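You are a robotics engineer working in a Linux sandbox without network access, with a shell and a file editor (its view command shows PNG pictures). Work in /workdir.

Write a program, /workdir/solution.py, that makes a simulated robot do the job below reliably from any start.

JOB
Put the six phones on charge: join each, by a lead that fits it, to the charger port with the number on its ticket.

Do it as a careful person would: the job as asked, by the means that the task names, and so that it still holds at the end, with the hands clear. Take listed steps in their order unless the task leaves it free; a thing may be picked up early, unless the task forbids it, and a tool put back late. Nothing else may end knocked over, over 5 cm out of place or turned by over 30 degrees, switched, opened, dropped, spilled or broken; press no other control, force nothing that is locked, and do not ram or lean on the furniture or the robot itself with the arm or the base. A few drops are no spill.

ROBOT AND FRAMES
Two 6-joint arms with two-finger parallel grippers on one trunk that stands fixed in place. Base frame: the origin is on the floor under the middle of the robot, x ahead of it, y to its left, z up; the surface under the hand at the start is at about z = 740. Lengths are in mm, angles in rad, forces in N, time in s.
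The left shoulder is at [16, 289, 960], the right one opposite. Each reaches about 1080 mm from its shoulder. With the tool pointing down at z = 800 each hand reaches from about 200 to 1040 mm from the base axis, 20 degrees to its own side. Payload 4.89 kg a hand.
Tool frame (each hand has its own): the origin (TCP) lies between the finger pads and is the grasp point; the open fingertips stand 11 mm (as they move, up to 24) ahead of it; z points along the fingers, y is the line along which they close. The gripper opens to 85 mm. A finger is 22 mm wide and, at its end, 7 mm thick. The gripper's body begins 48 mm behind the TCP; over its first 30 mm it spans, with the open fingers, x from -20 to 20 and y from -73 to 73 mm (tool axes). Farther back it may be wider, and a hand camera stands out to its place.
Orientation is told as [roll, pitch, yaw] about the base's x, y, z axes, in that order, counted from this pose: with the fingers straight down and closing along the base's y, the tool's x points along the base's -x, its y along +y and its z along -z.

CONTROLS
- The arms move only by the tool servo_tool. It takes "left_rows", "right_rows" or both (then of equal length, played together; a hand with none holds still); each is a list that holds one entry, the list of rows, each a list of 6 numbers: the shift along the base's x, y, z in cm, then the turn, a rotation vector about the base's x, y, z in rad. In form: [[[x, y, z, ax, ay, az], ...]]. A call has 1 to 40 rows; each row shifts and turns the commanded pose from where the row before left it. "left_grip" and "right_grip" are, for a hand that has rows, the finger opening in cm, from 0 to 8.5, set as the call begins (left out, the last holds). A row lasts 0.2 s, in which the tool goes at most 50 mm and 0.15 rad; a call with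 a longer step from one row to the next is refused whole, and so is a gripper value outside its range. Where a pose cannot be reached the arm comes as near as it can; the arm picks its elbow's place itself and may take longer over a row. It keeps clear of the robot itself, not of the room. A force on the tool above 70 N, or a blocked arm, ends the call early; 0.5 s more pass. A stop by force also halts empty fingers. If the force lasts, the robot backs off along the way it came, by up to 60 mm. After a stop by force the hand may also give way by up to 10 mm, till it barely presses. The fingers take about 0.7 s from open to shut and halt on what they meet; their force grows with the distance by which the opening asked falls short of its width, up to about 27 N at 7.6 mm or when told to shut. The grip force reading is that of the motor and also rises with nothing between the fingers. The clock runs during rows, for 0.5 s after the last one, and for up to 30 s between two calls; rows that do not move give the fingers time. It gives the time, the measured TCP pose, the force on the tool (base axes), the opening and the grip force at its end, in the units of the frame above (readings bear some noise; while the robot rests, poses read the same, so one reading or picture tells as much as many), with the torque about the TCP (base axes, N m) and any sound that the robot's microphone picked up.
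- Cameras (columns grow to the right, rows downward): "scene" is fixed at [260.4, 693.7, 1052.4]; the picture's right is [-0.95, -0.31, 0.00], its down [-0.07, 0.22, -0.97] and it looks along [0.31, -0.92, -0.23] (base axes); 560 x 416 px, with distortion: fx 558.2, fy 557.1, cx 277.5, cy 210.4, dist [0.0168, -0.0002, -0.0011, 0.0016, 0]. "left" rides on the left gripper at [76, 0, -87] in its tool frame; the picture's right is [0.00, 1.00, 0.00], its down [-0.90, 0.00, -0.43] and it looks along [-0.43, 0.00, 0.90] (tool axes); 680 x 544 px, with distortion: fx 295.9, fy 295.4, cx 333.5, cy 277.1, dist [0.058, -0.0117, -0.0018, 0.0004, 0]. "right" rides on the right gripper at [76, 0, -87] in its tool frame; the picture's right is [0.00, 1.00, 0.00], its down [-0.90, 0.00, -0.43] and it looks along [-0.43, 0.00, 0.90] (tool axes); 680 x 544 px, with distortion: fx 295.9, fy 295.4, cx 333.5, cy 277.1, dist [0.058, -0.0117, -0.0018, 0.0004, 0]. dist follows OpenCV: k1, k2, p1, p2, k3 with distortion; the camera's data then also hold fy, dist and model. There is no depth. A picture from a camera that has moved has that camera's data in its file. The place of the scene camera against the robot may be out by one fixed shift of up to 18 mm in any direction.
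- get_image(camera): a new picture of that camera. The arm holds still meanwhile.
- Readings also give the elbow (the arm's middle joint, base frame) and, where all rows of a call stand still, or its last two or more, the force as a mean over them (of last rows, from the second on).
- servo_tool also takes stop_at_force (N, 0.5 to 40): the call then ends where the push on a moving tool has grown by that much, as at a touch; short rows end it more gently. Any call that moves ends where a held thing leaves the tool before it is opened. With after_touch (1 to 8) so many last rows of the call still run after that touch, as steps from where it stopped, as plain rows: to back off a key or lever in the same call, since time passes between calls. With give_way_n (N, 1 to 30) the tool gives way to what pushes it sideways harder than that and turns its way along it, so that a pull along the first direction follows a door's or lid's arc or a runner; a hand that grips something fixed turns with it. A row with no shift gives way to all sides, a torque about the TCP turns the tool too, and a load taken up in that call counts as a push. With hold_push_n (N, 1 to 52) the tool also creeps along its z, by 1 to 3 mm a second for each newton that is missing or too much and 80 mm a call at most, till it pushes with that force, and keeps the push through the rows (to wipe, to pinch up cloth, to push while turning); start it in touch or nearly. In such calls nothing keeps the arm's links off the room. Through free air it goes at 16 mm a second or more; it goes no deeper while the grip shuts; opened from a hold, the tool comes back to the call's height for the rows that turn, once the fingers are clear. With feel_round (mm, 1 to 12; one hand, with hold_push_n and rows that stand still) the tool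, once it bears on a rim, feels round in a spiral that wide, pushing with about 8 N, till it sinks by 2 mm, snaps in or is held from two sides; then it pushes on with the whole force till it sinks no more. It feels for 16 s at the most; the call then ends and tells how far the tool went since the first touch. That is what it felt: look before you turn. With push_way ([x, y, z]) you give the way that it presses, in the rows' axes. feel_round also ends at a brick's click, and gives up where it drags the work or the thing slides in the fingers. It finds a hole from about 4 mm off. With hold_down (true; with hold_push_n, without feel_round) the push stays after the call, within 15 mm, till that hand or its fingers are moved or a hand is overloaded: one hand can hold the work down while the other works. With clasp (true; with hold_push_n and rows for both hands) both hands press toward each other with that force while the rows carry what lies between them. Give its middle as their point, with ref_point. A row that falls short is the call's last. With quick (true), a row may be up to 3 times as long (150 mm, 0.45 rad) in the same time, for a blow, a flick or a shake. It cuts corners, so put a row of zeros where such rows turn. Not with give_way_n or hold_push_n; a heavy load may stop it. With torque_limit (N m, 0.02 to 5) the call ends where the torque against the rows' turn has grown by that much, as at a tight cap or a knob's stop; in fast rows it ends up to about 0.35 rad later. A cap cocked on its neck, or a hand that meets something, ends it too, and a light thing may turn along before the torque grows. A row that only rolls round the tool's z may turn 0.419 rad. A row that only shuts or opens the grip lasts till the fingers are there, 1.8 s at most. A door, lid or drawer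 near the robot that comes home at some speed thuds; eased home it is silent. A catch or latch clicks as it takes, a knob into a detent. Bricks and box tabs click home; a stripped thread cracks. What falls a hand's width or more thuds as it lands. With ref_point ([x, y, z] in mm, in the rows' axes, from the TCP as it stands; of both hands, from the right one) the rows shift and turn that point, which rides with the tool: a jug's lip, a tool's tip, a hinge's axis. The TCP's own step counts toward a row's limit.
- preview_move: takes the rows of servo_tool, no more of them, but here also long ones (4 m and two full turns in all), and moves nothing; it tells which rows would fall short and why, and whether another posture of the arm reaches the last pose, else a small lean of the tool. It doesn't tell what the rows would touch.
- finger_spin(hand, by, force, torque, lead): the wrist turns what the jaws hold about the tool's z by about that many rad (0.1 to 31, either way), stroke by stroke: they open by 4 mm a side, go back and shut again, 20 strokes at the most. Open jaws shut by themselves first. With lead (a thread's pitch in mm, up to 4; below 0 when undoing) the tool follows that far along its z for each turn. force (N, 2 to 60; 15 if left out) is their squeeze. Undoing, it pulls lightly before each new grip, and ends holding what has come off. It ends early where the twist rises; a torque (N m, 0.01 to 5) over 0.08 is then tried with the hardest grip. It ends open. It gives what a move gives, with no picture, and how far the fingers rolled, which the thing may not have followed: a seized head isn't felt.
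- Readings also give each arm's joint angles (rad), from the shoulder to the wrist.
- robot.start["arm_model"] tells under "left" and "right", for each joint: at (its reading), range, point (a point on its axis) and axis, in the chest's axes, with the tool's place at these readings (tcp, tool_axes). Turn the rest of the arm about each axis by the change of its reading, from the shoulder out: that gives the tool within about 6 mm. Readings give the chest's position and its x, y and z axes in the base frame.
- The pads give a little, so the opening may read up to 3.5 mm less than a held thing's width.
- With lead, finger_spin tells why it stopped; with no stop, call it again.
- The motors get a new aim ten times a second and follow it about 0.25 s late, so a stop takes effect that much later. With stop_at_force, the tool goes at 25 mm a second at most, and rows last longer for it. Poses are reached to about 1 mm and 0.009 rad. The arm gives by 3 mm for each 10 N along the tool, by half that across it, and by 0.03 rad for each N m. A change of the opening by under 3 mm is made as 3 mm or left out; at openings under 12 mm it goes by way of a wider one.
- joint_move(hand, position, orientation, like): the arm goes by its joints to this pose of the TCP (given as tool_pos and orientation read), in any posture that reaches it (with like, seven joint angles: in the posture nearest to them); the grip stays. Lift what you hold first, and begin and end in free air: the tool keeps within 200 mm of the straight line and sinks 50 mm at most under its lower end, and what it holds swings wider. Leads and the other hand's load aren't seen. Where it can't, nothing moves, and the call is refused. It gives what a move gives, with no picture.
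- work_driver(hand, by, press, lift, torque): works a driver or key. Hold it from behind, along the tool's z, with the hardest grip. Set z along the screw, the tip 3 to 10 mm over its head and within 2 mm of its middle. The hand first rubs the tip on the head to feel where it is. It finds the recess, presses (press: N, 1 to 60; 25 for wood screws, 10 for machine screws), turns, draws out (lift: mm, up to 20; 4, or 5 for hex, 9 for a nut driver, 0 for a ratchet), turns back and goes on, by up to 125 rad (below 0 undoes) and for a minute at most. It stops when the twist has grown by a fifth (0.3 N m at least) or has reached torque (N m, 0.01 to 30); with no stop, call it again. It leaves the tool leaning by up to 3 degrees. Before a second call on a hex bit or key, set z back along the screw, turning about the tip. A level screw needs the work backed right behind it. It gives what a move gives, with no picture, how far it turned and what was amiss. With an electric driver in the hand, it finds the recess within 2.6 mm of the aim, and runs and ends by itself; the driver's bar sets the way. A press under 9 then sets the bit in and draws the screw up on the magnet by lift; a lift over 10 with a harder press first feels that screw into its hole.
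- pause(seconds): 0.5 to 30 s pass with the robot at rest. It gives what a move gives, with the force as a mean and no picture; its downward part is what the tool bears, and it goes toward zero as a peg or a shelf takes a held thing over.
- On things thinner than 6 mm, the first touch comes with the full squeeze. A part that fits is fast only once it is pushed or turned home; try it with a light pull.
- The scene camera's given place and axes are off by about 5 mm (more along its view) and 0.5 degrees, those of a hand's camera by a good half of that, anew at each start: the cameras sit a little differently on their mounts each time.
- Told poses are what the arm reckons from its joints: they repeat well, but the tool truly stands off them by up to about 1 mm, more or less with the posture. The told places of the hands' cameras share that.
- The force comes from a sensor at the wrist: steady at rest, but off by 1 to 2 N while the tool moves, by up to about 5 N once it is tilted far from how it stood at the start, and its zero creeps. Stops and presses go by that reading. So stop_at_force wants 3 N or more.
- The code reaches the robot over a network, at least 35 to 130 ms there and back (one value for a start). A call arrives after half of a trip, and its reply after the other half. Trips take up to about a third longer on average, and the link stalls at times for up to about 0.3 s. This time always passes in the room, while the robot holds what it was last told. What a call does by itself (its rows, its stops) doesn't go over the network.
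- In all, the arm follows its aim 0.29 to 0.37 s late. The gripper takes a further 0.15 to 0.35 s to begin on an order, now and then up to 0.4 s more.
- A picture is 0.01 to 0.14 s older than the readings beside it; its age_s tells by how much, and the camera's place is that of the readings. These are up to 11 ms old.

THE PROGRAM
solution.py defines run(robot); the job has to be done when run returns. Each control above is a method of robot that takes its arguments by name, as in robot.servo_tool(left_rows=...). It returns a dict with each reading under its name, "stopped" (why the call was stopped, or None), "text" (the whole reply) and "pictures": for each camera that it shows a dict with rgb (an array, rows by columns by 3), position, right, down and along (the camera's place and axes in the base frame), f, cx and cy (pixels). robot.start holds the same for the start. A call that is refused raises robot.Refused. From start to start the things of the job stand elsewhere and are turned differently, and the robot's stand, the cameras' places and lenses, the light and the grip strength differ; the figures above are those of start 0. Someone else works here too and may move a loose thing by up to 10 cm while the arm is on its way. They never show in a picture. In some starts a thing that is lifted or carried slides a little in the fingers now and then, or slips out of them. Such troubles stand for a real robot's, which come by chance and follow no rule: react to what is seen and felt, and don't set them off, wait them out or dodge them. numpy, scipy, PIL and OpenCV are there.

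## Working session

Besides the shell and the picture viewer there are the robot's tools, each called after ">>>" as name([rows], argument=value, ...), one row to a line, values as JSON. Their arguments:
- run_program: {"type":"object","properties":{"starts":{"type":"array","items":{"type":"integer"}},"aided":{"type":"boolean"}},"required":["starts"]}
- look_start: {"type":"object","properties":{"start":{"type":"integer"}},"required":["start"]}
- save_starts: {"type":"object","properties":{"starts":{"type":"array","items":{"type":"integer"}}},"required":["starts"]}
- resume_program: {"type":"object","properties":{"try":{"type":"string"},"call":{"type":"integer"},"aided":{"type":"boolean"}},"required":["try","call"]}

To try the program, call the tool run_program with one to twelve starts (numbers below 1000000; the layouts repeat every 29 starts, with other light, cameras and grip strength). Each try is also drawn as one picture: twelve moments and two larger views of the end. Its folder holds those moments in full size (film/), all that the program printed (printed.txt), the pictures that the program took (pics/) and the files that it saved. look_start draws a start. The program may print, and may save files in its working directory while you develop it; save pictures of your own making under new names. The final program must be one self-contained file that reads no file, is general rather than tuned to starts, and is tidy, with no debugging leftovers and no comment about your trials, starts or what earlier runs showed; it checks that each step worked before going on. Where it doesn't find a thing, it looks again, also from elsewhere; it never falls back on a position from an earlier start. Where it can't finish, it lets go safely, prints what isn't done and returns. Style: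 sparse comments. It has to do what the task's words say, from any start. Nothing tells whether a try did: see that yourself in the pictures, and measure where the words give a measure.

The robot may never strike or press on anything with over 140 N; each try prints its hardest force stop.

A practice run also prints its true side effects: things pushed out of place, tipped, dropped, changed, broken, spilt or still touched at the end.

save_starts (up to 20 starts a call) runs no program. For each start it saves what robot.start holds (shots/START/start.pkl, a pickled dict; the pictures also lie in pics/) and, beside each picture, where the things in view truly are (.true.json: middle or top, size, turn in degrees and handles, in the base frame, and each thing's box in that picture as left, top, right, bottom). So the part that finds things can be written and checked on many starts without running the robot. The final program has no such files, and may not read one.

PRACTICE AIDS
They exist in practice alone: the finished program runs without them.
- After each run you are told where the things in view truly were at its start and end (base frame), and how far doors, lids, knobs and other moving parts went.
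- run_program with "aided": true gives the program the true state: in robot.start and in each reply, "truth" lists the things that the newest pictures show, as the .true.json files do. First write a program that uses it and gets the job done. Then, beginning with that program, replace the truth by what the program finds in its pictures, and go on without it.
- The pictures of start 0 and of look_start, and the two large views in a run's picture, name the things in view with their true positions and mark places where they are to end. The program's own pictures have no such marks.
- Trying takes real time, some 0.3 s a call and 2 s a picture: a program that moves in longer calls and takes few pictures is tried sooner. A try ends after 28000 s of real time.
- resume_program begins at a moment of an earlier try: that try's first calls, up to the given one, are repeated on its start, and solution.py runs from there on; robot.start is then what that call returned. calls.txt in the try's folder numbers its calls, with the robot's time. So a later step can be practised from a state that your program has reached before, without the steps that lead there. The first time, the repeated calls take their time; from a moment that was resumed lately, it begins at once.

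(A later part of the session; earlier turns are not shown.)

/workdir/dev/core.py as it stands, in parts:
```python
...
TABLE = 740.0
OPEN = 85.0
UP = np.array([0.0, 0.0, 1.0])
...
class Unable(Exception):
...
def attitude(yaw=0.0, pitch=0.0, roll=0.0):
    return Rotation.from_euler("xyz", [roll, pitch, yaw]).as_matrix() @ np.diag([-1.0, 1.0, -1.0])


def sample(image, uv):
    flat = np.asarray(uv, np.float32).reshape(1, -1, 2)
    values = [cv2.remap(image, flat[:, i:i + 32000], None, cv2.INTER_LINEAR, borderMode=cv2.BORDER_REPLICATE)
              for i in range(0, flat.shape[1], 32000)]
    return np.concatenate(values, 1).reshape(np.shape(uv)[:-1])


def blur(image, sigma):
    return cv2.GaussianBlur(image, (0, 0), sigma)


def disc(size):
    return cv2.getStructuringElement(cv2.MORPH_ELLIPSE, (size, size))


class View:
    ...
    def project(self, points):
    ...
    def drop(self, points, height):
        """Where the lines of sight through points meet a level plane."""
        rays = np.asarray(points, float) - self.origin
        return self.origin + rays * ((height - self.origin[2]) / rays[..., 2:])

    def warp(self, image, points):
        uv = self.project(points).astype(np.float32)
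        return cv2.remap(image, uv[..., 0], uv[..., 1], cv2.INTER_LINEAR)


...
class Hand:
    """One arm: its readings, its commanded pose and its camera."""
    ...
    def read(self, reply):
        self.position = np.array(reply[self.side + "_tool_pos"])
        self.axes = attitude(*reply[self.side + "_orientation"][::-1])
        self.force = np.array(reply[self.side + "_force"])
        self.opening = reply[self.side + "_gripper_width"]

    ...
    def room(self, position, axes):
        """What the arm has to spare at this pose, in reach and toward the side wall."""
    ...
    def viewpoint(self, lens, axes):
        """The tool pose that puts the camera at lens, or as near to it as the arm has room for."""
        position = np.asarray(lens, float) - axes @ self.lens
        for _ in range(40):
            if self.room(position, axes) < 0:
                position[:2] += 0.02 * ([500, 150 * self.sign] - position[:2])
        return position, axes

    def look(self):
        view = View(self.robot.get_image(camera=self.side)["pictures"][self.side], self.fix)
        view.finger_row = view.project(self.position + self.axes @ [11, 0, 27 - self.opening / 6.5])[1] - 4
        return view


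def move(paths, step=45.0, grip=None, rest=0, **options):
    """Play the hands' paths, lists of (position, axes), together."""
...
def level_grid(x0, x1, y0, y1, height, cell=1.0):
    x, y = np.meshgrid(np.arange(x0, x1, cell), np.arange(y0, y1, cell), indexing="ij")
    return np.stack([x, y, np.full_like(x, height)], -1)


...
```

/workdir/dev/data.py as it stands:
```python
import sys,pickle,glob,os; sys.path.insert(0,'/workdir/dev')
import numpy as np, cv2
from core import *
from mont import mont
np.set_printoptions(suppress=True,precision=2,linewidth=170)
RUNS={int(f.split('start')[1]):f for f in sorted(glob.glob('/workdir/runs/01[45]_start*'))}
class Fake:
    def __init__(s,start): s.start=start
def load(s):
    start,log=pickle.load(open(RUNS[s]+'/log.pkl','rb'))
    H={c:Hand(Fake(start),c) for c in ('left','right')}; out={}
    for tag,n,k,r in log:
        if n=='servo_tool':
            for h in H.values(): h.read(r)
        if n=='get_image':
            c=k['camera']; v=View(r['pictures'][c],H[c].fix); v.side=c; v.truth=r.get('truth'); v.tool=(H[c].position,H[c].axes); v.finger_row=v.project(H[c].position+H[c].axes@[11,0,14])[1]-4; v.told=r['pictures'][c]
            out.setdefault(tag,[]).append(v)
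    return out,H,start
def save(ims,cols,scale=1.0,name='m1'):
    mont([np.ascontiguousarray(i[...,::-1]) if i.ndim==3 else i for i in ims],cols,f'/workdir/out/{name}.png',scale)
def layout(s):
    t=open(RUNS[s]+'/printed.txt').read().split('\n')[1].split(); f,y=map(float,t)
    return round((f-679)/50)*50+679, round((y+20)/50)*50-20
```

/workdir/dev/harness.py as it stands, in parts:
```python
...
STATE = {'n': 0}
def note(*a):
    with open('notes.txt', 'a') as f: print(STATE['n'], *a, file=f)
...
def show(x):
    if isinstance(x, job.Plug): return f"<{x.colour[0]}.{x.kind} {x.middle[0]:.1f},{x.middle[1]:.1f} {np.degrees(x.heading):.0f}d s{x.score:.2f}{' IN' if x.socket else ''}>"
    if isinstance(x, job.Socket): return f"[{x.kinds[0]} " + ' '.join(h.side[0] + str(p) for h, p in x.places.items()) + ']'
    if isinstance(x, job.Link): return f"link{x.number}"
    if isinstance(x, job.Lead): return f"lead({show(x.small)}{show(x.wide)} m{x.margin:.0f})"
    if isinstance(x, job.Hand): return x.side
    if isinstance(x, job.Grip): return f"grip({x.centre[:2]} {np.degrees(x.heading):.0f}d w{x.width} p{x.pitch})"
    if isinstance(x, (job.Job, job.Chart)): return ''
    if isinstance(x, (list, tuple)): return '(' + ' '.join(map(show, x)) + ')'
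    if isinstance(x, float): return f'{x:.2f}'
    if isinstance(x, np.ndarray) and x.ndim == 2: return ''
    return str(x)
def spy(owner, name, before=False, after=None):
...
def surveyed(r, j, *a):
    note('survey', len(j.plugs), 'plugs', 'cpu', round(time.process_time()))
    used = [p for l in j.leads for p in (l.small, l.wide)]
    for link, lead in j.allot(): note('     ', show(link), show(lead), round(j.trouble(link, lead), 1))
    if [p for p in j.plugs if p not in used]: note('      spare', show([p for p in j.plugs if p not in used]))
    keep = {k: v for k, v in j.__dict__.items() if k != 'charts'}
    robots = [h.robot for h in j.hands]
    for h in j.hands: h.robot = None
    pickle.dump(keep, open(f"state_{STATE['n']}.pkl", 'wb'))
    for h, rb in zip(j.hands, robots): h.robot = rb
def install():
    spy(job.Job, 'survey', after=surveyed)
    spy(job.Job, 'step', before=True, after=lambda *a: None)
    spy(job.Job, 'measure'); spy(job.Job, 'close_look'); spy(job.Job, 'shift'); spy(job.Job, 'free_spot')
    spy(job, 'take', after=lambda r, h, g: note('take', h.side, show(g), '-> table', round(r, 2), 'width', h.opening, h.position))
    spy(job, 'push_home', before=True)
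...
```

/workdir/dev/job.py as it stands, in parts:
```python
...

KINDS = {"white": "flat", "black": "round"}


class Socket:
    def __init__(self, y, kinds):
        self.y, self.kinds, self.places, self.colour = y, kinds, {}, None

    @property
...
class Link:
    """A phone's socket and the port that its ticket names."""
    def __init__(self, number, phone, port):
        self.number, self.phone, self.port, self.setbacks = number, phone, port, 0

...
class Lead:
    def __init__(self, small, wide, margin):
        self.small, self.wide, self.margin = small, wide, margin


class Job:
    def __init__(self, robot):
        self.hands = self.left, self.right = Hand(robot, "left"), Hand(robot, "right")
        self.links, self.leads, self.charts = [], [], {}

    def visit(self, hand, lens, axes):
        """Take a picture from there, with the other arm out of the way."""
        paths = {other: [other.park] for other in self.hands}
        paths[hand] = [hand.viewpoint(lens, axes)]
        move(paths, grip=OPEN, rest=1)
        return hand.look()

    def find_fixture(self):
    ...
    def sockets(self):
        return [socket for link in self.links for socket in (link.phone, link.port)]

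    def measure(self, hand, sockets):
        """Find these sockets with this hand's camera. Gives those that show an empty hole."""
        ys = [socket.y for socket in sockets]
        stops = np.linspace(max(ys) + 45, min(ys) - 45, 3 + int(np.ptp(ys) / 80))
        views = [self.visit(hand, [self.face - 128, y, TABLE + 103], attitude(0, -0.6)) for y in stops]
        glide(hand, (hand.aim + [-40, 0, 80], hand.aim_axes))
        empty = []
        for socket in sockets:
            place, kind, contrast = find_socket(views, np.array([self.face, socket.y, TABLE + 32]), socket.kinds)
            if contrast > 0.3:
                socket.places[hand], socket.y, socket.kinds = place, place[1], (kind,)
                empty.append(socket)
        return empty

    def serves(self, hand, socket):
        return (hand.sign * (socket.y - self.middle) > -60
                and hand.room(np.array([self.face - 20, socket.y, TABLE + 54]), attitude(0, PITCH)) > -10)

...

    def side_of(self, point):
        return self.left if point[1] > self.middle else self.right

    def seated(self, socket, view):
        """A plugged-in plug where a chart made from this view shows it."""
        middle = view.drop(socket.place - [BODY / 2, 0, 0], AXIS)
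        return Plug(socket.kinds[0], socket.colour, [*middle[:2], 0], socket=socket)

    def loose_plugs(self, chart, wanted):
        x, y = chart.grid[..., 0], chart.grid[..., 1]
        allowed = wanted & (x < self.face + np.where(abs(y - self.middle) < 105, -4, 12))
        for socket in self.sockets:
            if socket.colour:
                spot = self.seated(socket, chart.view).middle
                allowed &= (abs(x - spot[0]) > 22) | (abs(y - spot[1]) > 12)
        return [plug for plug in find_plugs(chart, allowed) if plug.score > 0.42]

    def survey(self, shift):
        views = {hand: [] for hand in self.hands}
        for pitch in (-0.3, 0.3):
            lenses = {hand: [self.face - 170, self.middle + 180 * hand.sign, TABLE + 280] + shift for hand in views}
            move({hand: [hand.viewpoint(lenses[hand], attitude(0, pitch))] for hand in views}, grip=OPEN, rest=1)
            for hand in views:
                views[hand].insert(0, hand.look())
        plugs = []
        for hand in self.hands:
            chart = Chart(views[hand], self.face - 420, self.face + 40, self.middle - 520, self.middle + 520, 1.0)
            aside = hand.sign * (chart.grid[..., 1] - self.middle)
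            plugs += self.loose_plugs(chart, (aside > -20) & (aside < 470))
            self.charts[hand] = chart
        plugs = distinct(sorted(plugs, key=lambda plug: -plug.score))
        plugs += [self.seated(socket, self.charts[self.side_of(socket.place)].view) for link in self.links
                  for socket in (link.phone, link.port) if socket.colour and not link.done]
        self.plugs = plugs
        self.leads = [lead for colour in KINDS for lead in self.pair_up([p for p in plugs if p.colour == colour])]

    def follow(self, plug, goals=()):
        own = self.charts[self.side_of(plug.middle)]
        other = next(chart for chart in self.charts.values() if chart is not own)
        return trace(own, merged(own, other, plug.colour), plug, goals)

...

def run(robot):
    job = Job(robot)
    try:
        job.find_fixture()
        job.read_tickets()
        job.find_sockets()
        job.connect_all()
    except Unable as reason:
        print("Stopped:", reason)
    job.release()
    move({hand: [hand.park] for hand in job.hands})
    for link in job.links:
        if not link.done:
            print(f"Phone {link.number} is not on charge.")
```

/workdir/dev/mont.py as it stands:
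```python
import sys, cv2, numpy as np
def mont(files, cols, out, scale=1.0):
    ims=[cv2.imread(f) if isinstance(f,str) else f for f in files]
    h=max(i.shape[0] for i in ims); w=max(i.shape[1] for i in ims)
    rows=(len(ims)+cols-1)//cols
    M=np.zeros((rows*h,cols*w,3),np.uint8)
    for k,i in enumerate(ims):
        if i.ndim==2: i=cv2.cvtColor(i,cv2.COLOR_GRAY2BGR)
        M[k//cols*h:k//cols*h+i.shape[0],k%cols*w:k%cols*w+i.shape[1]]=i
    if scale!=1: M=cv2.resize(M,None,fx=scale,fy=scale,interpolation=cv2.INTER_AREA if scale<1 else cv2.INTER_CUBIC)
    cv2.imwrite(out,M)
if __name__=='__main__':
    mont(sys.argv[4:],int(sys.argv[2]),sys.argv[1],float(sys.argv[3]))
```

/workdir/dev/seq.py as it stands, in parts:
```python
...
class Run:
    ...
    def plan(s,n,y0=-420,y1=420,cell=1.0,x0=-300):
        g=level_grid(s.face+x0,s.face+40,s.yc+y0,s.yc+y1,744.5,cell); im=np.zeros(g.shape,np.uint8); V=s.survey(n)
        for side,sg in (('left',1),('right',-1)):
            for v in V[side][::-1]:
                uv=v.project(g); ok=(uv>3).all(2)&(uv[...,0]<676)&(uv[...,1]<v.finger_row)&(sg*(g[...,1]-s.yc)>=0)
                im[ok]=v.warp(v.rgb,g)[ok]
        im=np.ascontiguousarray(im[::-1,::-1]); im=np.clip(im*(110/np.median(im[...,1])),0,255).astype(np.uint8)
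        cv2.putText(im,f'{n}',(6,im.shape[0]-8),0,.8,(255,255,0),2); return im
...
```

```bash
cd /workdir/dev; cat > chart.py <<'E'
from fixture import *
from collections import namedtuple
from functools import lru_cache

Shape = namedtuple("Shape", "width height nose nose_width nose_height")
SHAPES = {"wide": Shape(16, 9, 9, 12.3, 4.5), "flat": Shape(12, 8, 7, 8.4, 2.6), "round": Shape(9, 9, 14, 3.4, 1)}
KINDS = {"white": ("flat", "wide"), "black": ("round", "wide")}
BODY, RELIEF = 25.0, 10.0
AXIS = TABLE + 4.5


def ahead(heading):
    return np.stack([np.cos(heading), np.sin(heading), 0 * heading], -1)


def wrap(angle):
    return (angle + np.pi) % (2 * np.pi) - np.pi


def planar(numbers):
    return np.stack([numbers.real, numbers.imag], -1)


class Chart:
    """A plan of the table from pictures taken at one place: what is white, black or bare mat."""

    def __init__(self, views, x0, x1, y0, y1, cell):
        self.view, self.corner, self.cell = views[0], np.array([x0, y0]), cell
        self.grid = level_grid(x0, x1, y0, y1, AXIS, cell)
        self.seen = np.zeros(self.grid.shape[:2], bool)
        self.white, self.black = np.zeros((2,) + self.seen.shape, np.float32)
        for view in views:
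            uv = view.project(self.grid)
            seen = (uv > 3).all(2) & (uv[..., 0] < view.rgb.shape[1] - 4) & (uv[..., 1] < view.finger_row)
            fresh = seen & ~self.seen
            for own, new in zip((self.white, self.black), self.unmix(view, seen)):
                own[fresh] = new[fresh]
            self.seen |= seen
        self.cover = self.white + self.black

    def unmix(self, view, seen):
        pixels = view.rgb[::3, ::3].reshape(-1, 3).astype(np.float32)
        pale = pixels[pixels.min(1) >= np.percentile(pixels.min(1), 98)].mean(0)
        balance = pale.mean() / pale
        pixels *= balance
        mat = np.median(pixels[pixels[:, 1] > 1.25 * pixels[:, 0] + 5], axis=0)
        tint = mat - mat.mean()
        rgb = view.warp(view.rgb.astype(np.float32) * balance, self.grid)
        light = rgb.mean(2)
        green = rgb @ (tint * mat.mean() / (tint @ tint))
        hue = (blur(green, 1) - 2) / (blur(light, 1) + 1)
        bare = ((hue > 0.65) & seen).astype(np.float32) + 1e-9
        small = [cv2.resize(layer, None, fx=self.cell / 4, fy=self.cell / 4, interpolation=cv2.INTER_AREA)
                 for layer in (light * bare, green * bare, bare)]
        small = [cv2.resize(blur(layer, 2) + 0.02 * blur(layer, 10) + 1e-5 * layer.mean(), bare.shape[::-1])
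                 for layer in small]
        mat_light, mat_green = small[0] / small[2] + 1, small[1] / small[2] + 1
        stray = np.linalg.norm(rgb - light[..., None] - green[..., None] * tint / mat.mean(), axis=2) / (light + 25)
        plain = np.clip((0.45 - stray) / 0.2, 0, 1)
        cover = np.clip((0.72 - np.clip(green / mat_green, 0, 1) * plain) / 0.5, 0, 1)
        cover *= np.clip((0.85 - hue * plain * mat_light / mat_green) / 0.25, 0, 1)
        bright = np.maximum(mat_light, 0.8 * np.median(mat_light))
        white = cover * np.clip((light / bright - 0.95) / 0.25, 0, 1)
        return white, cover - white

    def at(self, layer, points):
        return sample(layer, ((np.asarray(points)[..., :2] - self.corner) / self.cell)[..., ::-1])

    def shown(self, places, heights):
        """Where the chart shows points at these places (complex) and heights."""
        below = complex(*self.view.origin[:2])
        return planar(below + (places - below) * ((self.view.origin[2] - AXIS) / (self.view.origin[2] - heights)))


class Plug:
    """A plug; its pose is x, y, heading, rise over the table and tilt, nose up."""

    def __init__(self, kind, colour, pose, score=1.0, socket=None):
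        self.kind, self.colour, self.score, self.socket, self.shape = kind, colour, score, socket, SHAPES[kind]
        self.pose = np.r_[pose, 0.0, 0.0][:5]
        self.middle = np.r_[self.pose[:2], TABLE + self.shape.height / 2 + self.pose[3]]
        self.heading, self.tilt = float(wrap(self.pose[2])), self.pose[4]
        self.tail, self.tip = self.point(-BODY / 2 - RELIEF), self.point(BODY / 2 + self.shape.nose)

    def point(self, along):
        return self.middle + np.multiply.outer(along, np.cos(self.tilt) * ahead(self.heading) + np.sin(self.tilt) * UP)


@lru_cache
def plug_edges(kind):
    """Rows of: place along and across, outward normal, half height, weight, is metal."""
    shape = SHAPES[kind]
    w, h, n, m, end = shape.width / 2, shape.height / 2 - 1, shape.nose_width / 2, shape.nose_height / 2, BODY / 2
    rows = [[a, w, 0, 1, 1.2 if kind == "round" else h, 1, 0] for a in np.linspace(2 - end, end - 2, 7)]
    rows += [[-end, b, -1, 0, h, (w - 3) / 2.5, 0] for b in np.linspace(4, max(4, w - 1), 2)]
    rows += [[end, (w + n) / 2, 1, 0, h, 1, 0], [end + shape.nose, n / 2, 1, 0, m, 1.5, 1]]
    rows += [[end + a * shape.nose, n, 0, 1, m, 0.7, 1] for a in (0.4, 0.75)]
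    rows += [[-end - a, b, 0, 1, 0.8, 0.8, 0] for a, b in ((4, 3), (8, 2.5), (13, 2))]
    return np.r_[rows, np.array(rows) * [1, -1, 1, -1, 1, 1, 1]]


def plug_score(chart, kind, colour, poses, margin):
    """How well plugs at these poses fit the chart, 1 at best."""
    edges, layer = plug_edges(kind), getattr(chart, colour)
    place, normal, (half, weight, metal) = edges[:, :2] @ [1, 1j], edges[:, 2:4] @ [1, 1j], edges[:, 4:].T
    x, y, heading, rise, tilt = poses.T[..., None]

    def shown(spots, above):
        places = x + 1j * y + np.exp(1j * heading) * (spots - (1 - np.cos(tilt)) * spots.real - np.sin(tilt) * above)
        return chart.shown(places, TABLE + SHAPES[kind].height / 2 + rise + np.sin(tilt) * spots.real + above)

    rims = np.array([place - normal * np.minimum(margin, np.abs(place.imag)), place + normal * margin])
    points = shown(rims[:, None, None], np.array([half, -half])[:, None])
    within, beyond = np.where(metal, chart.at(chart.cover, points), chart.at(layer, points)).min(1)
    core = chart.at(layer, shown(np.linspace(-9, 9, 5), 0)).mean(1)
    return (within - beyond) @ weight / weight.sum() + 0.5 * (core - 1)


def lattice(*values):
    return np.stack(np.meshgrid(*values, indexing="ij"), -1).reshape(-1, len(values))


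def fit_plug(charts, kind, colour, pose, flat=True):
    def score(poses, margin):
        return np.mean([plug_score(chart, kind, colour, poses, margin) for chart in charts], 0)

    around = lattice(*[[0, -1, 1]] * 3, *[[0] if flat else [0, -1, 1]] * 2) * [1, 1, 0.06, 1.5, 0.08]
    if not flat:
        lifts = lattice(np.arange(0, 26, 1.5), np.arange(-0.42, 0.43, 0.07))
        sight = charts[0].view.origin - [*pose[:2], AXIS]
        poses = pose + np.c_[np.outer(lifts[:, 0], sight[:2] / sight[2]), 0 * lifts[:, 0], lifts]
        pose = poses[score(poses, 2.0).argmax()]
    finest = max(1.2 * charts[0].cell, 0.8)
    for step, margin in ((1.6, 2.2), (0.8, 1.5), (0.4, finest), (0.15, finest)):
        for _ in range(5):
            scores = score(pose + step * around, margin)
            pose = (pose + step * around)[scores.argmax()]
            if scores.argmax() == 0:
                break
    return Plug(kind, colour, pose, scores.max())


def find_plugs(chart, allowed):
    """Likely plugs in the allowed cells of the chart; they may overlap."""
    found = []
    for colour, kinds in KINDS.items():
        mass = blur(getattr(chart, colour), 3 / chart.cell)
        seeds = (mass > 0.62) & (mass > cv2.dilate(mass, disc(int(5 / chart.cell) | 1)) - 0.03) & allowed
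        seeds = chart.grid[seeds][:, :2]
        seeds = seeds[np.unique(np.round(seeds / 3), axis=0, return_index=True)[1]]
        poses = np.c_[np.repeat(seeds, 24, 0), np.tile(lattice(np.arange(24) * np.pi / 12, [0], [0]), (len(seeds), 1))]
        scores = np.max([plug_score(chart, kind, colour, poses, 2.5) for kind in kinds], 0) if len(seeds) else [0]
        while np.max(scores) > 0.38:
            pose = poses[scores.argmax()]
            found += [fit_plug([chart], kind, colour, pose) for kind in kinds]
            scores[(np.hypot(*(poses - pose)[:, :2].T) < 7) & (np.abs(wrap(poses[:, 2] - pose[2])) < 0.7)] = 0
    return found


def overlap(plug, other):
    spine = np.linspace(-20, 14, 12)
    return np.linalg.norm(plug.point(spine[3:])[:, None] - other.point(spine), axis=2).min(1).mean() < 8.5


def distinct(plugs):
    """The best plug at each place, and one of the other kind where that fits nearly as well."""
    kept = []
    for plug in sorted(plugs, key=lambda plug: -plug.score):
        rivals = [other for other in kept if overlap(plug, other)]
        if all(rival.kind != plug.kind and rival.score < plug.score + 0.12 for rival in rivals):
            kept.append(plug)
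    return kept
E
cat > tracer.py <<'E'
from chart import *

CABLE = 330.0
STRIDE = 4.0


def merged(first, second, colour):
    """The cost of a cable of this colour passing each cell, from the first chart where it has seen the cell."""
    own, cover = (np.where(first.seen, getattr(first, name), getattr(second, name)) for name in (colour, "cover"))
    own = blur(own, 1.0)
    cost = 1 - np.maximum(own / max(0.5, np.percentile(own[own > 0.3], 30)) * 0.9, 0.6 * blur(cover, 1.0))
    return np.where(first.seen | second.seen, np.clip(cost, 0, 1), 0.6).astype(np.float32)


def trace(chart, cost, plug, goals):
    """Beam search along a plug's cable. Gives for each goal the cost of ending in it, and the path."""
    turns = np.arange(-4, 5) * 0.11
    place, heading, total = np.array([complex(*plug.tail[:2])]), np.array([plug.heading + np.pi]), np.zeros(1)
    history, arrivals = [(place, [0])], [(np.inf, 0, 0)] * len(goals)
    for step in range(1, int((CABLE + 45) / STRIDE)):
        parent = np.repeat(np.arange(len(place)), len(turns))
        heading = (heading[:, None] + turns).ravel()
        place = place[parent] + STRIDE * np.exp(1j * heading)
        total = (total[:, None] + 5 * turns ** 2).ravel() + 3 * chart.at(cost, planar(place)) ** 2
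        order = np.argsort(total)
        order = order[total[order] < total[order[0]] + 14]
        bins = np.rint(np.c_[planar(place) / 2, wrap(heading) / 0.2][order]) @ [1e6, 1e2, 1]
        keep = order[np.sort(np.unique(bins, return_index=True)[1])[:500]]
        place, heading, total = place[keep], heading[keep], total[keep]
        history.append((place, parent[keep]))
        for index, goal in enumerate(goals if step * STRIDE > CABLE - 70 else ()):
            miss = (complex(*goal.tail[:2]) - place) * np.exp(-1j * goal.heading)
            hanging = 6 * bool(plug.socket or goal.socket)
            excess = (step * STRIDE + miss.real - CABLE - hanging) / (6 + hanging)
            final = (total + (miss.imag / 2.5) ** 2 + (miss.real / 4) ** 2 + (wrap(heading - goal.heading) / 0.45) ** 2
                     + 4 * np.log1p(excess ** 2))
            arrivals[index] = min(arrivals[index], (final.min(), step, final.argmin()))

    def path(step, index):
        points = []
        for places, parents in history[step::-1]:
            points.append(places[index])
            index = parents[index]
        return planar(np.array(points[::-1]))

    return [arrival[0] for arrival in arrivals], [path(*arrival[1:]) for arrival in arrivals]


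def drape(first, second):
    """Roughly how a cable comes to lie between two plugs."""
    t = np.linspace(0, 1, 60)[:, None]
    for bulge in range(0, 300, 10):
        curve = (first.tail + (second.tail - first.tail) * t * t * (3 - 2 * t)
                 - 3 * bulge * t * (1 - t) * ((1 - t) * ahead(first.heading) + t * ahead(second.heading)))
        if np.linalg.norm(np.diff(curve, axis=0), axis=1).sum() > CABLE - 10:
            break
    return curve
E
cat > skills.py <<'E'
from tracer import *

PITCH = -0.35
TIP = 23.8
CARRY = TABLE + 62


class Grip(namedtuple("Grip", "centre heading width pitch")):
    """Where the fingertips come down round a thing of this width; their pitch is along its heading."""

    @property
    def opening(self):
        return max(self.width + 8, 13)

    def pose(self, roll=0.0):
        axes = attitude(self.heading, 0, roll) @ attitude() @ attitude(0, self.pitch)
        position = np.r_[self.centre[:2], 0] - axes @ [0, 0, TIP]
        position[2] = TABLE + 11 * abs(axes[2, 0]) + (self.opening / 2 + 7) * abs(axes[2, 1]) - TIP * axes[2, 2]
        return position, axes

    def pose_for(self, hand):
        """The least rolled pose that this arm has room for."""
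        poses = (self.pose(roll) for roll in (0, -0.05, -0.1, -0.15))
        return next((pose for pose in poses if hand.room(*pose) > 0), None)

    def front(self):
        """The largest x that the fingers reach at the height of the charger or under it."""
        along, across = np.cos(self.heading), abs(np.sin(self.heading))
        low = 11 * abs(along) + (self.opening / 2 + 7) * across
        high = 20 * abs(along) + (self.opening / 2 + 32) * across + 50 * np.tan(self.pitch) * along
        return self.centre[0] + max(low, high)

    def clutter(self, chart):
        across = np.linspace(self.width / 2 + 1 + 3.5 * chart.cell, self.opening / 2 + 7.5, 6)
        spots = np.add.outer(np.linspace(-12, 10, 12), 1j * np.r_[across, -across])
        points = planar(complex(*self.centre[:2]) + np.exp(1j * self.heading) * spots)
        return np.sort(chart.at(chart.cover, points), None)[-4:].mean()


def glide(hand, *path, **options):
    reply = move({hand: path}, **options)
    if reply["stopped"]:
        raise Unable(f"the {hand.side} arm was stopped: {reply['stopped']}")


def lower(hand, position, axes):
    """Go down along the fingers till they touch, at about this pose. Gives how much sooner they did."""
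    if not move({hand: [(position - 7 * axes[:, 2], axes)]}, step=5, stop_at_force=6)["stopped"]:
        move({hand: [(position + 4 * axes[:, 2], axes)]}, step=1.2, stop_at_force=4)
    return hand.position[2] - position[2]


def take(hand, grip):
    """Close the fingers just above the table. Gives the table's height as this arm reckons it."""
    position, axes = grip.pose_for(hand)
    glide(hand, (position - 60 * axes[:, 2], axes), grip=grip.opening, rest=1)
    early = lower(hand, position, axes)
    if early > 2.5:
        raise Unable("something is in the way of the fingers")
    glide(hand, (position + (early + 1.3) * UP, axes))
    glide(hand, (hand.aim, axes), grip=0, rest=5)
    if hand.opening < grip.width / 3:
        raise Unable("the fingers closed on nothing")
    return TABLE + np.clip(early, -1, 1)


def let_go(hand):
    glide(hand, (hand.aim, hand.aim_axes), grip=min(max(hand.opening + 7, 13), OPEN), rest=4)
    glide(hand, (hand.aim - 75 * hand.aim_axes[:, 2], hand.aim_axes), step=25)


def push(hand, position, force):
    """Push toward this position, then ease off. True if a plug has snapped in."""
    snapped = "snap" in move({hand: [(position, hand.aim_axes)]}, step=1.2, stop_at_force=force)["text"]
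    if np.linalg.norm(hand.force) > 8:
        snapped |= "snap" in move({hand: [(hand.position - [1.5, 0, 0], hand.aim_axes)]})["text"]
    return snapped


def insert(hand, tip, axes, place, depth):
    """Push the held plug, its tip there in the tool frame, into the hole at place: "home", "partly" or None."""
    mouth = place - axes @ tip
    glide(hand, (mouth - [6, 0, 0], axes), step=12, rest=2)
    mouth -= 0.7 * (hand.position + hand.axes @ tip - place) * [0, 1, 1]
    free, end = hand.force, mouth + [depth + 6, 0, 0]
    for side, up in ((0, 0), (0, 2), (0, -2), (2, 0), (-2, 0), (0, 4), (0, -4)):
        offset = np.array([0, side, up])
        if side or up:
            glide(hand, (mouth + offset - [4, 0, 0], axes))
        if push(hand, end + offset, 22):
            return "home"
        glide(hand, (mouth + offset - [4, 0, 0], axes), step=3, rest=3)
        if np.linalg.norm(hand.force - free) > 2:
            return "home" if push(hand, end + offset + [3, 0, 0], 35) else "partly"
    return None
E
python - <<'E'
s=open('job.py').read()
a=s.index("    def side_of(self"); b=s.index("def run(robot)")
new='''    def side_of(self, point):
        return self.left if point[1] > self.middle else self.right

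    def seated(self, socket):
        """A plugged-in plug where the survey shows it."""
        middle = self.charts[self.side_of(socket.place)].view.drop(socket.place - [BODY / 2, 0, 0], AXIS)
        return Plug(socket.kinds[0], socket.colour, [*middle[:2], 0], socket=socket)

    def loose_plugs(self, chart, wanted):
        x, y = chart.grid[..., 0], chart.grid[..., 1]
        allowed = wanted & (x < self.face + np.where(abs(y - self.middle) < 105, -4, 12))
        for socket in self.sockets:
            if socket.colour:
                spot = chart.view.drop(socket.place - [BODY / 2, 0, 0], AXIS)
                allowed &= (abs(x - spot[0]) > 22) | (abs(y - spot[1]) > 12)
        return [plug for plug in find_plugs(chart, allowed) if plug.score > 0.4]

    def survey(self, shift):
        views = {hand: [] for hand in self.hands}
        for pitch in (-0.3, 0.3):
            lenses = {hand: [self.face - 170, self.middle + 180 * hand.sign, TABLE + 280] + shift for hand in views}
            move({hand: [hand.viewpoint(lenses[hand], attitude(0, pitch))] for hand in views}, grip=OPEN, rest=1)
            for hand in views:
                views[hand].insert(0, hand.look())
        self.take_stock(views)

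    def take_stock(self, views):
        plugs = []
        for hand in self.hands:
            chart = Chart(views[hand], self.face - 420, self.face + 40, self.middle - 520, self.middle + 520, 1.0)
            aside = hand.sign * (chart.grid[..., 1] - self.middle)
            plugs += self.loose_plugs(chart, (aside > -20) & (aside < 470))
            self.charts[hand] = chart
        for old in (plug for lead in self.leads for plug in lead.plugs if not plug.socket):
            plug = fit_plug([self.charts[self.side_of(old.middle)]], old.kind, old.colour, old.pose * [1, 1, 1, 0, 0])
            plug.score += 0.15
            plugs += [plug] * int(plug.score > 0.35)
        self.plugs = distinct(plugs)
        self.plugs += [self.seated(socket) for link in self.links for socket in link.sockets
                       if socket.colour and not link.done]
        self.leads = [lead for colour in KINDS for lead in self.pair_up(colour)]

    def follow(self, plug, goals):
        own = self.charts[self.side_of(plug.middle)]
        other = next(chart for chart in self.charts.values() if chart is not own)
        return trace(own, merged(own, other, plug.colour), plug, goals)

    def pair_up(self, colour):
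        """Which plugs share a cable, by tracing and by what the last survey found."""
        ends = [[plug for plug in self.plugs if (plug.colour, plug.kind) == (colour, kind)] for kind in KINDS[colour]]
        if not all(ends):
            return []
        costs, paths = zip(*(self.follow(small, ends[1]) for small in ends[0]))
        costs = np.minimum(costs, 40)
        costs += np.add.outer(*([25 * max(0, 0.7 - p.score) - 50 * bool(p.socket) for p in plugs] for plugs in ends))
        costs += 200 * np.outer(*([bool(plug.socket) for plug in plugs] for plugs in ends))
        for lead in self.leads:
            stayed = ([np.exp(-(np.linalg.norm(plug.middle - old.middle) / 50) ** 2) * (old.colour == colour)
                       for plug in plugs] for old, plugs in zip(lead.plugs, ends))
            costs -= 0.7 * min(lead.margin, 15) * np.outer(*stayed)
        count = sum(not link.done and KINDS[colour][0] in link.phone.kinds for link in self.links)
        total, pairs = best_pairs(costs, count)
        leads = []
        for row, column in pairs:
            barred = costs.copy()
            barred[row, column] += 40
            leads.append(Lead([ends[0][row], ends[1][column]], paths[row][column], best_pairs(barred, count)[0] - total))
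        return leads

    def allot(self):
        """Give each unfinished link a lead: the one it has begun with, else the nearest that fits."""
        links = [link for link in self.links if not link.done]

        def distance(link, lead):
            begun = [socket if socket.colour else None for socket in link.sockets]
            if begun != [plug.socket for plug in lead.plugs] or lead.plugs[0].kind not in link.phone.kinds:
                return 1e8
            return (lead.path[:, 1].mean() - link.phone.y) ** 2

        costs = np.array([[distance(link, lead) for lead in self.leads] for link in links])
        return [(links[i], self.leads[j]) for i, j in zip(*optimize.linear_sum_assignment(costs)) if costs[i, j] < 1e8]

    def limit(self, y):
        return min([self.face] + [socket.place[0] for socket in self.sockets if abs(socket.y - y) < 65]) - 2

    def fits(self, grip, hand):
        return grip.front() < self.limit(grip.centre[1]) and grip.pose_for(hand) is not None

    def holds(self, plug, socket):
        """The hands and grips with which the plug could go straight into the socket, if nothing lay beside it."""
        if abs(plug.heading) > 1.6 or not -0.35 < plug.tilt < 0.3:
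            return []
        hands = sorted(socket.places, key=lambda hand: -hand.sign * (plug.middle[1] - self.middle))
        grips = [Grip(plug.point(along), plug.heading, plug.shape.width, PITCH) for along in (0, -3, -6)]
        return [(hand, grip) for hand in hands for grip in grips if self.fits(grip, hand)]

    def trouble(self, link, lead, end):
        """Roughly how many plugs would have to be shifted if this end were plugged in now."""
        plug, other, socket = lead.plugs[end], lead.plugs[1 - end], link.sockets[end]
        chart = self.charts[self.side_of(plug.middle)]
        blocked = min([grip.clutter(chart) for _, grip in self.holds(plug, socket)], default=0.5)
        ends = [Plug(plug.kind, plug.colour, [self.face - BODY / 2, own.y, 0]) for own in (socket, link.sockets[1 - end])]
        cable = drape(ends[0], ends[1] if other.socket else other)
        gaps = [np.linalg.norm(cable - loose.middle, axis=1).min() for another in self.leads
                for loose in another.plugs if another is not lead and not loose.socket]
        covered = np.exp(-(np.array(gaps) / 25) ** 2).sum()
        dragged = 0 if other.socket else max(0, np.linalg.norm(cable[0] - cable[-1]) - 190) / 50
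        doubt = max(0, 8 - lead.margin) * (0.5 if other.socket else 0.05)
        return covered + 0.8 * blocked + dragged + doubt + 0.3 * socket.setbacks + abs(plug.middle[1] - self.middle) / 700

    def close_look(self, hand, plug):
        """The plug's pose in space, from along the fingers' way and from both sides; and the first chart."""
        yaw = np.clip(plug.heading, -1.2, 1.2)
        axes, (x, y, _) = attitude(yaw, PITCH), plug.middle
        lenses = [plug.middle - 165 * axes[:, 2] + aside * axes[:, 1] for aside in (95, -95, 0)]
        charts = [Chart([self.visit(hand, lens, axes)], x - 90, x + 90, y - 90, y + 90, 0.5) for lens in lenses][::-1]
        return self.locate(plug, charts), charts[0]

    def locate(self, plug, charts):
        guesses = self.loose_plugs(charts[0], np.linalg.norm(charts[0].grid - plug.middle, axis=2) < 15)
        guesses = [guess for guess in guesses if (guess.kind, guess.colour) == (plug.kind, plug.colour)]
        guesses = sorted(guesses, key=lambda guess: -guess.score)[:2]
        guesses.append(fit_plug(charts[:1], plug.kind, plug.colour, plug.pose))
        found = max((fit_plug(charts, plug.kind, plug.colour, guess.pose, flat=False) for guess in guesses),
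                    key=lambda fit: fit.score + 0.1 * np.cos(fit.heading - plug.heading))
        lying = fit_plug(charts, plug.kind, plug.colour, found.pose * [1, 1, 1, 0, 0])
        if found.score < 0.2:
            raise Unable("the plug is not where it was")
        return lying if lying.score > found.score - 0.04 else found

    def free_spot(self, hand, grip, lead, end, socket):
        """The shift and turn of a grip on the lead that leave its plug clear and fit to be taken."""
        plug, other, path = lead.plugs[end], lead.plugs[1 - end], lead.path_from(end)
        chart = self.charts[self.side_of(plug.middle)]
        taken = ((blur(chart.cover, 1.0) > 0.5) | ~chart.seen).astype(np.uint8)
        for points, width in ((path[:25], 7), (plug.point([-22, 24])[:, :2], 9), (plug.point([-6, 15])[:, :2], plug.shape.width + 6)):
            cv2.polylines(taken, [np.rint(points - chart.corner).astype(np.int32)[:, ::-1]], False, 0, width)
        free = cv2.distanceTransform(1 - taken, cv2.DIST_L2, 3)
        held = np.r_[grip.centre[:2], AXIS]
        anchor = other.socket.place - [BODY + RELIEF, 0, 0] if other.socket else other.tail
        tether = 0.85 * (CABLE - STRIDE * np.linalg.norm(path - held[:2], axis=1).argmin())
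        tether = max(tether, np.linalg.norm(held - anchor))
        turn = np.clip(grip.heading - plug.heading, -1.7, 1.7) - grip.heading
        turn *= np.clip(1.2 - np.linalg.norm(plug.middle - held) / 100, 0, 1)
        offset = attitude(turn) @ attitude() @ (plug.middle - held)
        options = []
        for shift in lattice(np.arange(-130, 61, 10), np.arange(-130, 131, 10), [0]):
            spot = Plug(plug.kind, plug.colour, [*(held + shift + offset)[:2], plug.heading + turn])
            way = plug.point([0, -25]) + np.linspace(0.3, 1, 8)[:, None, None] * (spot.point([0, -25]) - plug.point([0, -25]))
            distance, stretch = np.linalg.norm(shift), np.linalg.norm(held + shift - anchor) - tether
            if distance >= 20 + 15 * min(socket.setbacks, 3) and (stretch < 0 or not other.socket):
                merit = (min(chart.at(free, spot.point(np.linspace(-12, 12, 5))).min(), 26) - 0.1 * distance
                         - 6 * (chart.at(free, way) < 7).mean() - 0.3 * max(0, shift @ ahead(plug.heading))
                         - 0.5 * max(0, spot.middle[0] - self.face + 55) - 0.1 * max(0, stretch))
                options.append((merit, shift, spot))
        for merit, shift, spot in sorted(options, key=lambda option: -option[0]):
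            moved = grip._replace(centre=held + shift, heading=grip.heading + turn)
            after = Grip(spot.middle, spot.heading, plug.shape.width, PITCH).pose()
            if self.fits(moved, hand) and max(arm.room(*after) for arm in socket.places) > 10:
                return merit, moved, spot
        return None

    def lay(self, hand, grip):
        position, axes = grip.pose_for(hand)
        glide(hand, (position - 8 * axes[:, 2], axes), step=8)
        move({hand: [(position + UP, axes)]}, step=2, stop_at_force=4)
        let_go(hand)

    def shift(self, lead, end, socket, chart):
        """Draw a plug that cannot be taken as it lies to a better place, by its body, neck or cable."""
        plug, survey = lead.plugs[end], self.charts[self.side_of(lead.plugs[end].middle)]
        path = np.r_[plug.point(np.arange(-10, -23, -4))[:, :2], lead.path_from(end)[1:]]
        grips = [Grip(plug.middle, plug.heading, plug.shape.width, 0), Grip(plug.point(-24), plug.heading, 5, 0)]
        for index in range(6, 50):
            way = path[index - 3] - path[index + 3]
            grips.append(Grip(path[index], np.arctan2(way[1], way[0]), 5, 0))
        plans = []
        for rank, grip in enumerate(grips):
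            grip = grip._replace(heading=wrap(grip.heading + np.pi * (abs(grip.heading) > 1.65)))
            clutter = grip.clutter(chart if rank < 8 else survey)
            hands = [hand for hand in self.hands if self.fits(grip, hand)]
            if hands and clutter < 0.7 and len(plans) < 8:
                hand = self.side_of(plug.middle) if len(hands) > 1 else hands[0]
                option = self.free_spot(hand, grip, lead, end, socket)
                if option:
                    plans.append((option[0] - 15 * clutter - 0.3 * rank, hand, grip) + option[1:])
        if not plans:
            raise Unable("no free hold on the lead")
        plans.sort(key=lambda plan: -plan[0])
        _, hand, grip, moved, spot = plans[socket.setbacks // 2 % len(plans)]
        position, axes = grip.pose_for(hand)
        self.travel(hand, (position + 100 * UP, axes))
        take(hand, grip)
        glide(hand, (hand.aim + 6 * UP, axes))
        self.lay(hand, moved)
        lead.plugs[end] = spot

    def lift(self, hand, plug):
        """Draw the held plug back along the table till it is clear of the phones, and raise it."""
        back = max(0, (plug.tip[0] - self.limit(plug.tip[1]) + 8) / max(np.cos(plug.heading), 0.5))
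        drawn, axes = hand.aim + 2 * UP - back * ahead(plug.heading), hand.aim_axes
        glide(hand, (drawn, axes), (drawn - (CARRY - plug.middle[2]) * axes[:, 2], axes), step=12)

    def plug_in(self, lead, end, socket):
        """One go at plugging in this end of the lead, or at making it ready for that."""
        plug = lead.plugs[end]
        hand = next((hand for hand, _ in self.holds(plug, socket)), self.side_of(plug.middle))
        plug, chart = self.close_look(hand, plug)
        lead.plugs[end] = plug
        grips = [grip for arm, grip in self.holds(plug, socket) if arm is hand and grip.clutter(chart) < 0.5]
        if not grips or socket.setbacks % 4 == 2:
            return self.shift(lead, end, socket, chart)
        table = take(hand, grips[0])
        tip = (plug.tip + (table - TABLE) * UP - hand.position) @ hand.axes * [1, 0, 1]
        self.lift(hand, plug)
        if abs(hand.opening - plug.shape.width) < 1.8:
            place, axes = socket.places[hand].copy(), attitude(0, PITCH + plug.tilt)
            place[2] = (place[2] + table + SOCKET_HEIGHT) / 2
            above = np.array([place[0] - 20, place[1], CARRY]) - axes @ tip
            glide(hand, (np.minimum(above, [hand.aim[0], np.inf, np.inf]), axes), (above, axes), step=15)
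            outcome = insert(hand, tip, axes, place, plug.shape.nose + max(self.face - place[0], 0))
            if outcome:
                socket.colour, socket.firm = plug.colour, outcome == "home"
                socket.places = {hand: place + [max(self.face - place[0], 0), 0, 0]}
                lead.plugs[end] = self.seated(socket)
                return let_go(hand)
            glide(hand, (hand.aim - [12, 0, 0], axes), (above, axes), step=6)
        option = self.free_spot(hand, grips[0], lead, end, socket)
        resting = option[1] if option else grips[0]
        glide(hand, (resting.pose_for(hand)[0] + (CARRY - AXIS) * UP, resting.pose_for(hand)[1]), step=15)
        self.lay(hand, resting)
        self.measure(hand, [socket])
        raise Unable("the plug did not go in")

    def press(self, socket):
        """Feel whether a plug is still in this socket, and push it home."""
        hand, width = next(iter(socket.places)), SHAPES[socket.kinds[0]].width
        position, axes = Grip(socket.place - [BODY / 2 + 4, 0, 0], 0, width, PITCH).pose()
        position[2] += socket.place[2] - AXIS
        self.travel(hand, (position - 90 * axes[:, 2], axes), width + 9)
        move({hand: [(position, axes)]}, step=5, stop_at_force=4)
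        glide(hand, (hand.aim, axes), grip=0, rest=5)
        held = abs(hand.opening - width) < 1.8
        snapped = held and push(hand, hand.aim + [22, 0, 0], 25 if socket.firm else 35)
        let_go(hand)
        socket.firm = held and (socket.firm or snapped)
        if not held:
            socket.colour = None
            for arm in self.hands:
                if self.serves(arm, socket):
                    self.measure(arm, [socket])

    def step(self, idle):
        pops, self.robot.pops = self.robot.pops, 0
        for socket in self.sockets:
            if socket.colour and (pops or not socket.firm):
                self.press(socket)
        self.survey(min(idle, 1) * 35 * ahead(2.4 * idle))
        if not all(link.done for link in self.links):
            moves = [(link, lead, end) for link, lead in self.allot() for end in (0, 1) if not lead.plugs[end].socket]
            if moves:
                link, lead, end = min(moves, key=lambda option: self.trouble(*option))
                try:
                    self.plug_in(lead, end, link.sockets[end])
                finally:
                    link.sockets[end].setbacks += 1
        return all(socket.firm for socket in self.sockets) and not self.robot.pops

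    def connect_all(self):
        idle = best = 0
        while idle < 10:
            try:
                if self.step(idle):
                    return
            except Unable:
                self.release()
            count = sum(socket.firm for socket in self.sockets)
            idle, best = (0, count) if count > best else (idle + 1, best)

    def release(self):
        for hand in self.hands:
            if hand.position[2] < TABLE + 110:
                let_go(hand)


'''
s=s[:a]+new+s[b:]
s=s.replace('KINDS = {"white": "flat", "black": "round"}\n','''SOCKET_HEIGHT = 32.0


class Listener:
    """The robot, with a count of the pops heard: the sound of a plug coming out."""

    def __init__(self, robot):
        self.robot, self.start, self.pops = robot, robot.start, 0

    def hear(self, reply):
        self.pops += any(line.startswith("heard") and "pop" in line for line in reply["text"].splitlines())
        return reply

    def servo_tool(self, **orders):
        return self.hear(self.robot.servo_tool(**orders))

    def get_image(self, camera):
        return self.hear(self.robot.get_image(camera=camera))
''')
s=s.replace('''        self.y, self.kinds, self.places, self.colour = y, kinds, {}, None
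''','''        self.y, self.kinds, self.places = y, kinds, {}
        self.colour, self.firm, self.setbacks = None, False, 0
''')
s=s.replace('''self.number, self.phone, self.port, self.setbacks = number, phone, port, 0''','''self.number, self.phone, self.port, self.sockets = number, phone, port, (phone, port)''')
s=s.replace('''    def __init__(self, small, wide, margin):
        self.small, self.wide, self.margin = small, wide, margin
''','''    """The small and the wide plug, the cable from one to the other, and how sure it is that they belong together."""

    def __init__(self, plugs, path, margin):
        self.plugs, self.path, self.margin = plugs, path, margin

    def path_from(self, end):
        return self.path[::-1] if end else self.path


def best_pairs(costs, count):
    """The cheapest count pairs of a row and a column, and their cost."""
    rows, columns = costs.shape
    count = min(count, rows, columns)
    padded = np.pad(costs, ((0, columns - count), (0, rows - count)))
    padded[rows:, columns:] = 1e6
    pairs = [(i, j) for i, j in zip(*optimize.linear_sum_assignment(padded)) if i < rows and j < columns]
    return sum(costs[pair] for pair in pairs), pairs
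''')
s=s.replace('''        self.hands = self.left, self.right = Hand(robot, "left"), Hand(robot, "right")''','''        self.robot = Listener(robot)
        self.hands = self.left, self.right = Hand(self.robot, "left"), Hand(self.robot, "right")''')
s=s.replace('''    def visit(self, hand, lens, axes):
        """Take a picture from there, with the other arm out of the way."""
        paths = {other: [other.park] for other in self.hands}
        paths[hand] = [hand.viewpoint(lens, axes)]
        move(paths, grip=OPEN, rest=1)
        return hand.look()
''','''    def travel(self, hand, pose, grip=OPEN):
        """Go there through free air, with the other arm out of the way."""
        move({**{other: [other.park] for other in self.hands}, hand: [pose]}, grip=grip, rest=1)

    def visit(self, hand, lens, axes):
        self.travel(hand, hand.viewpoint(lens, axes))
        return hand.look()
''')
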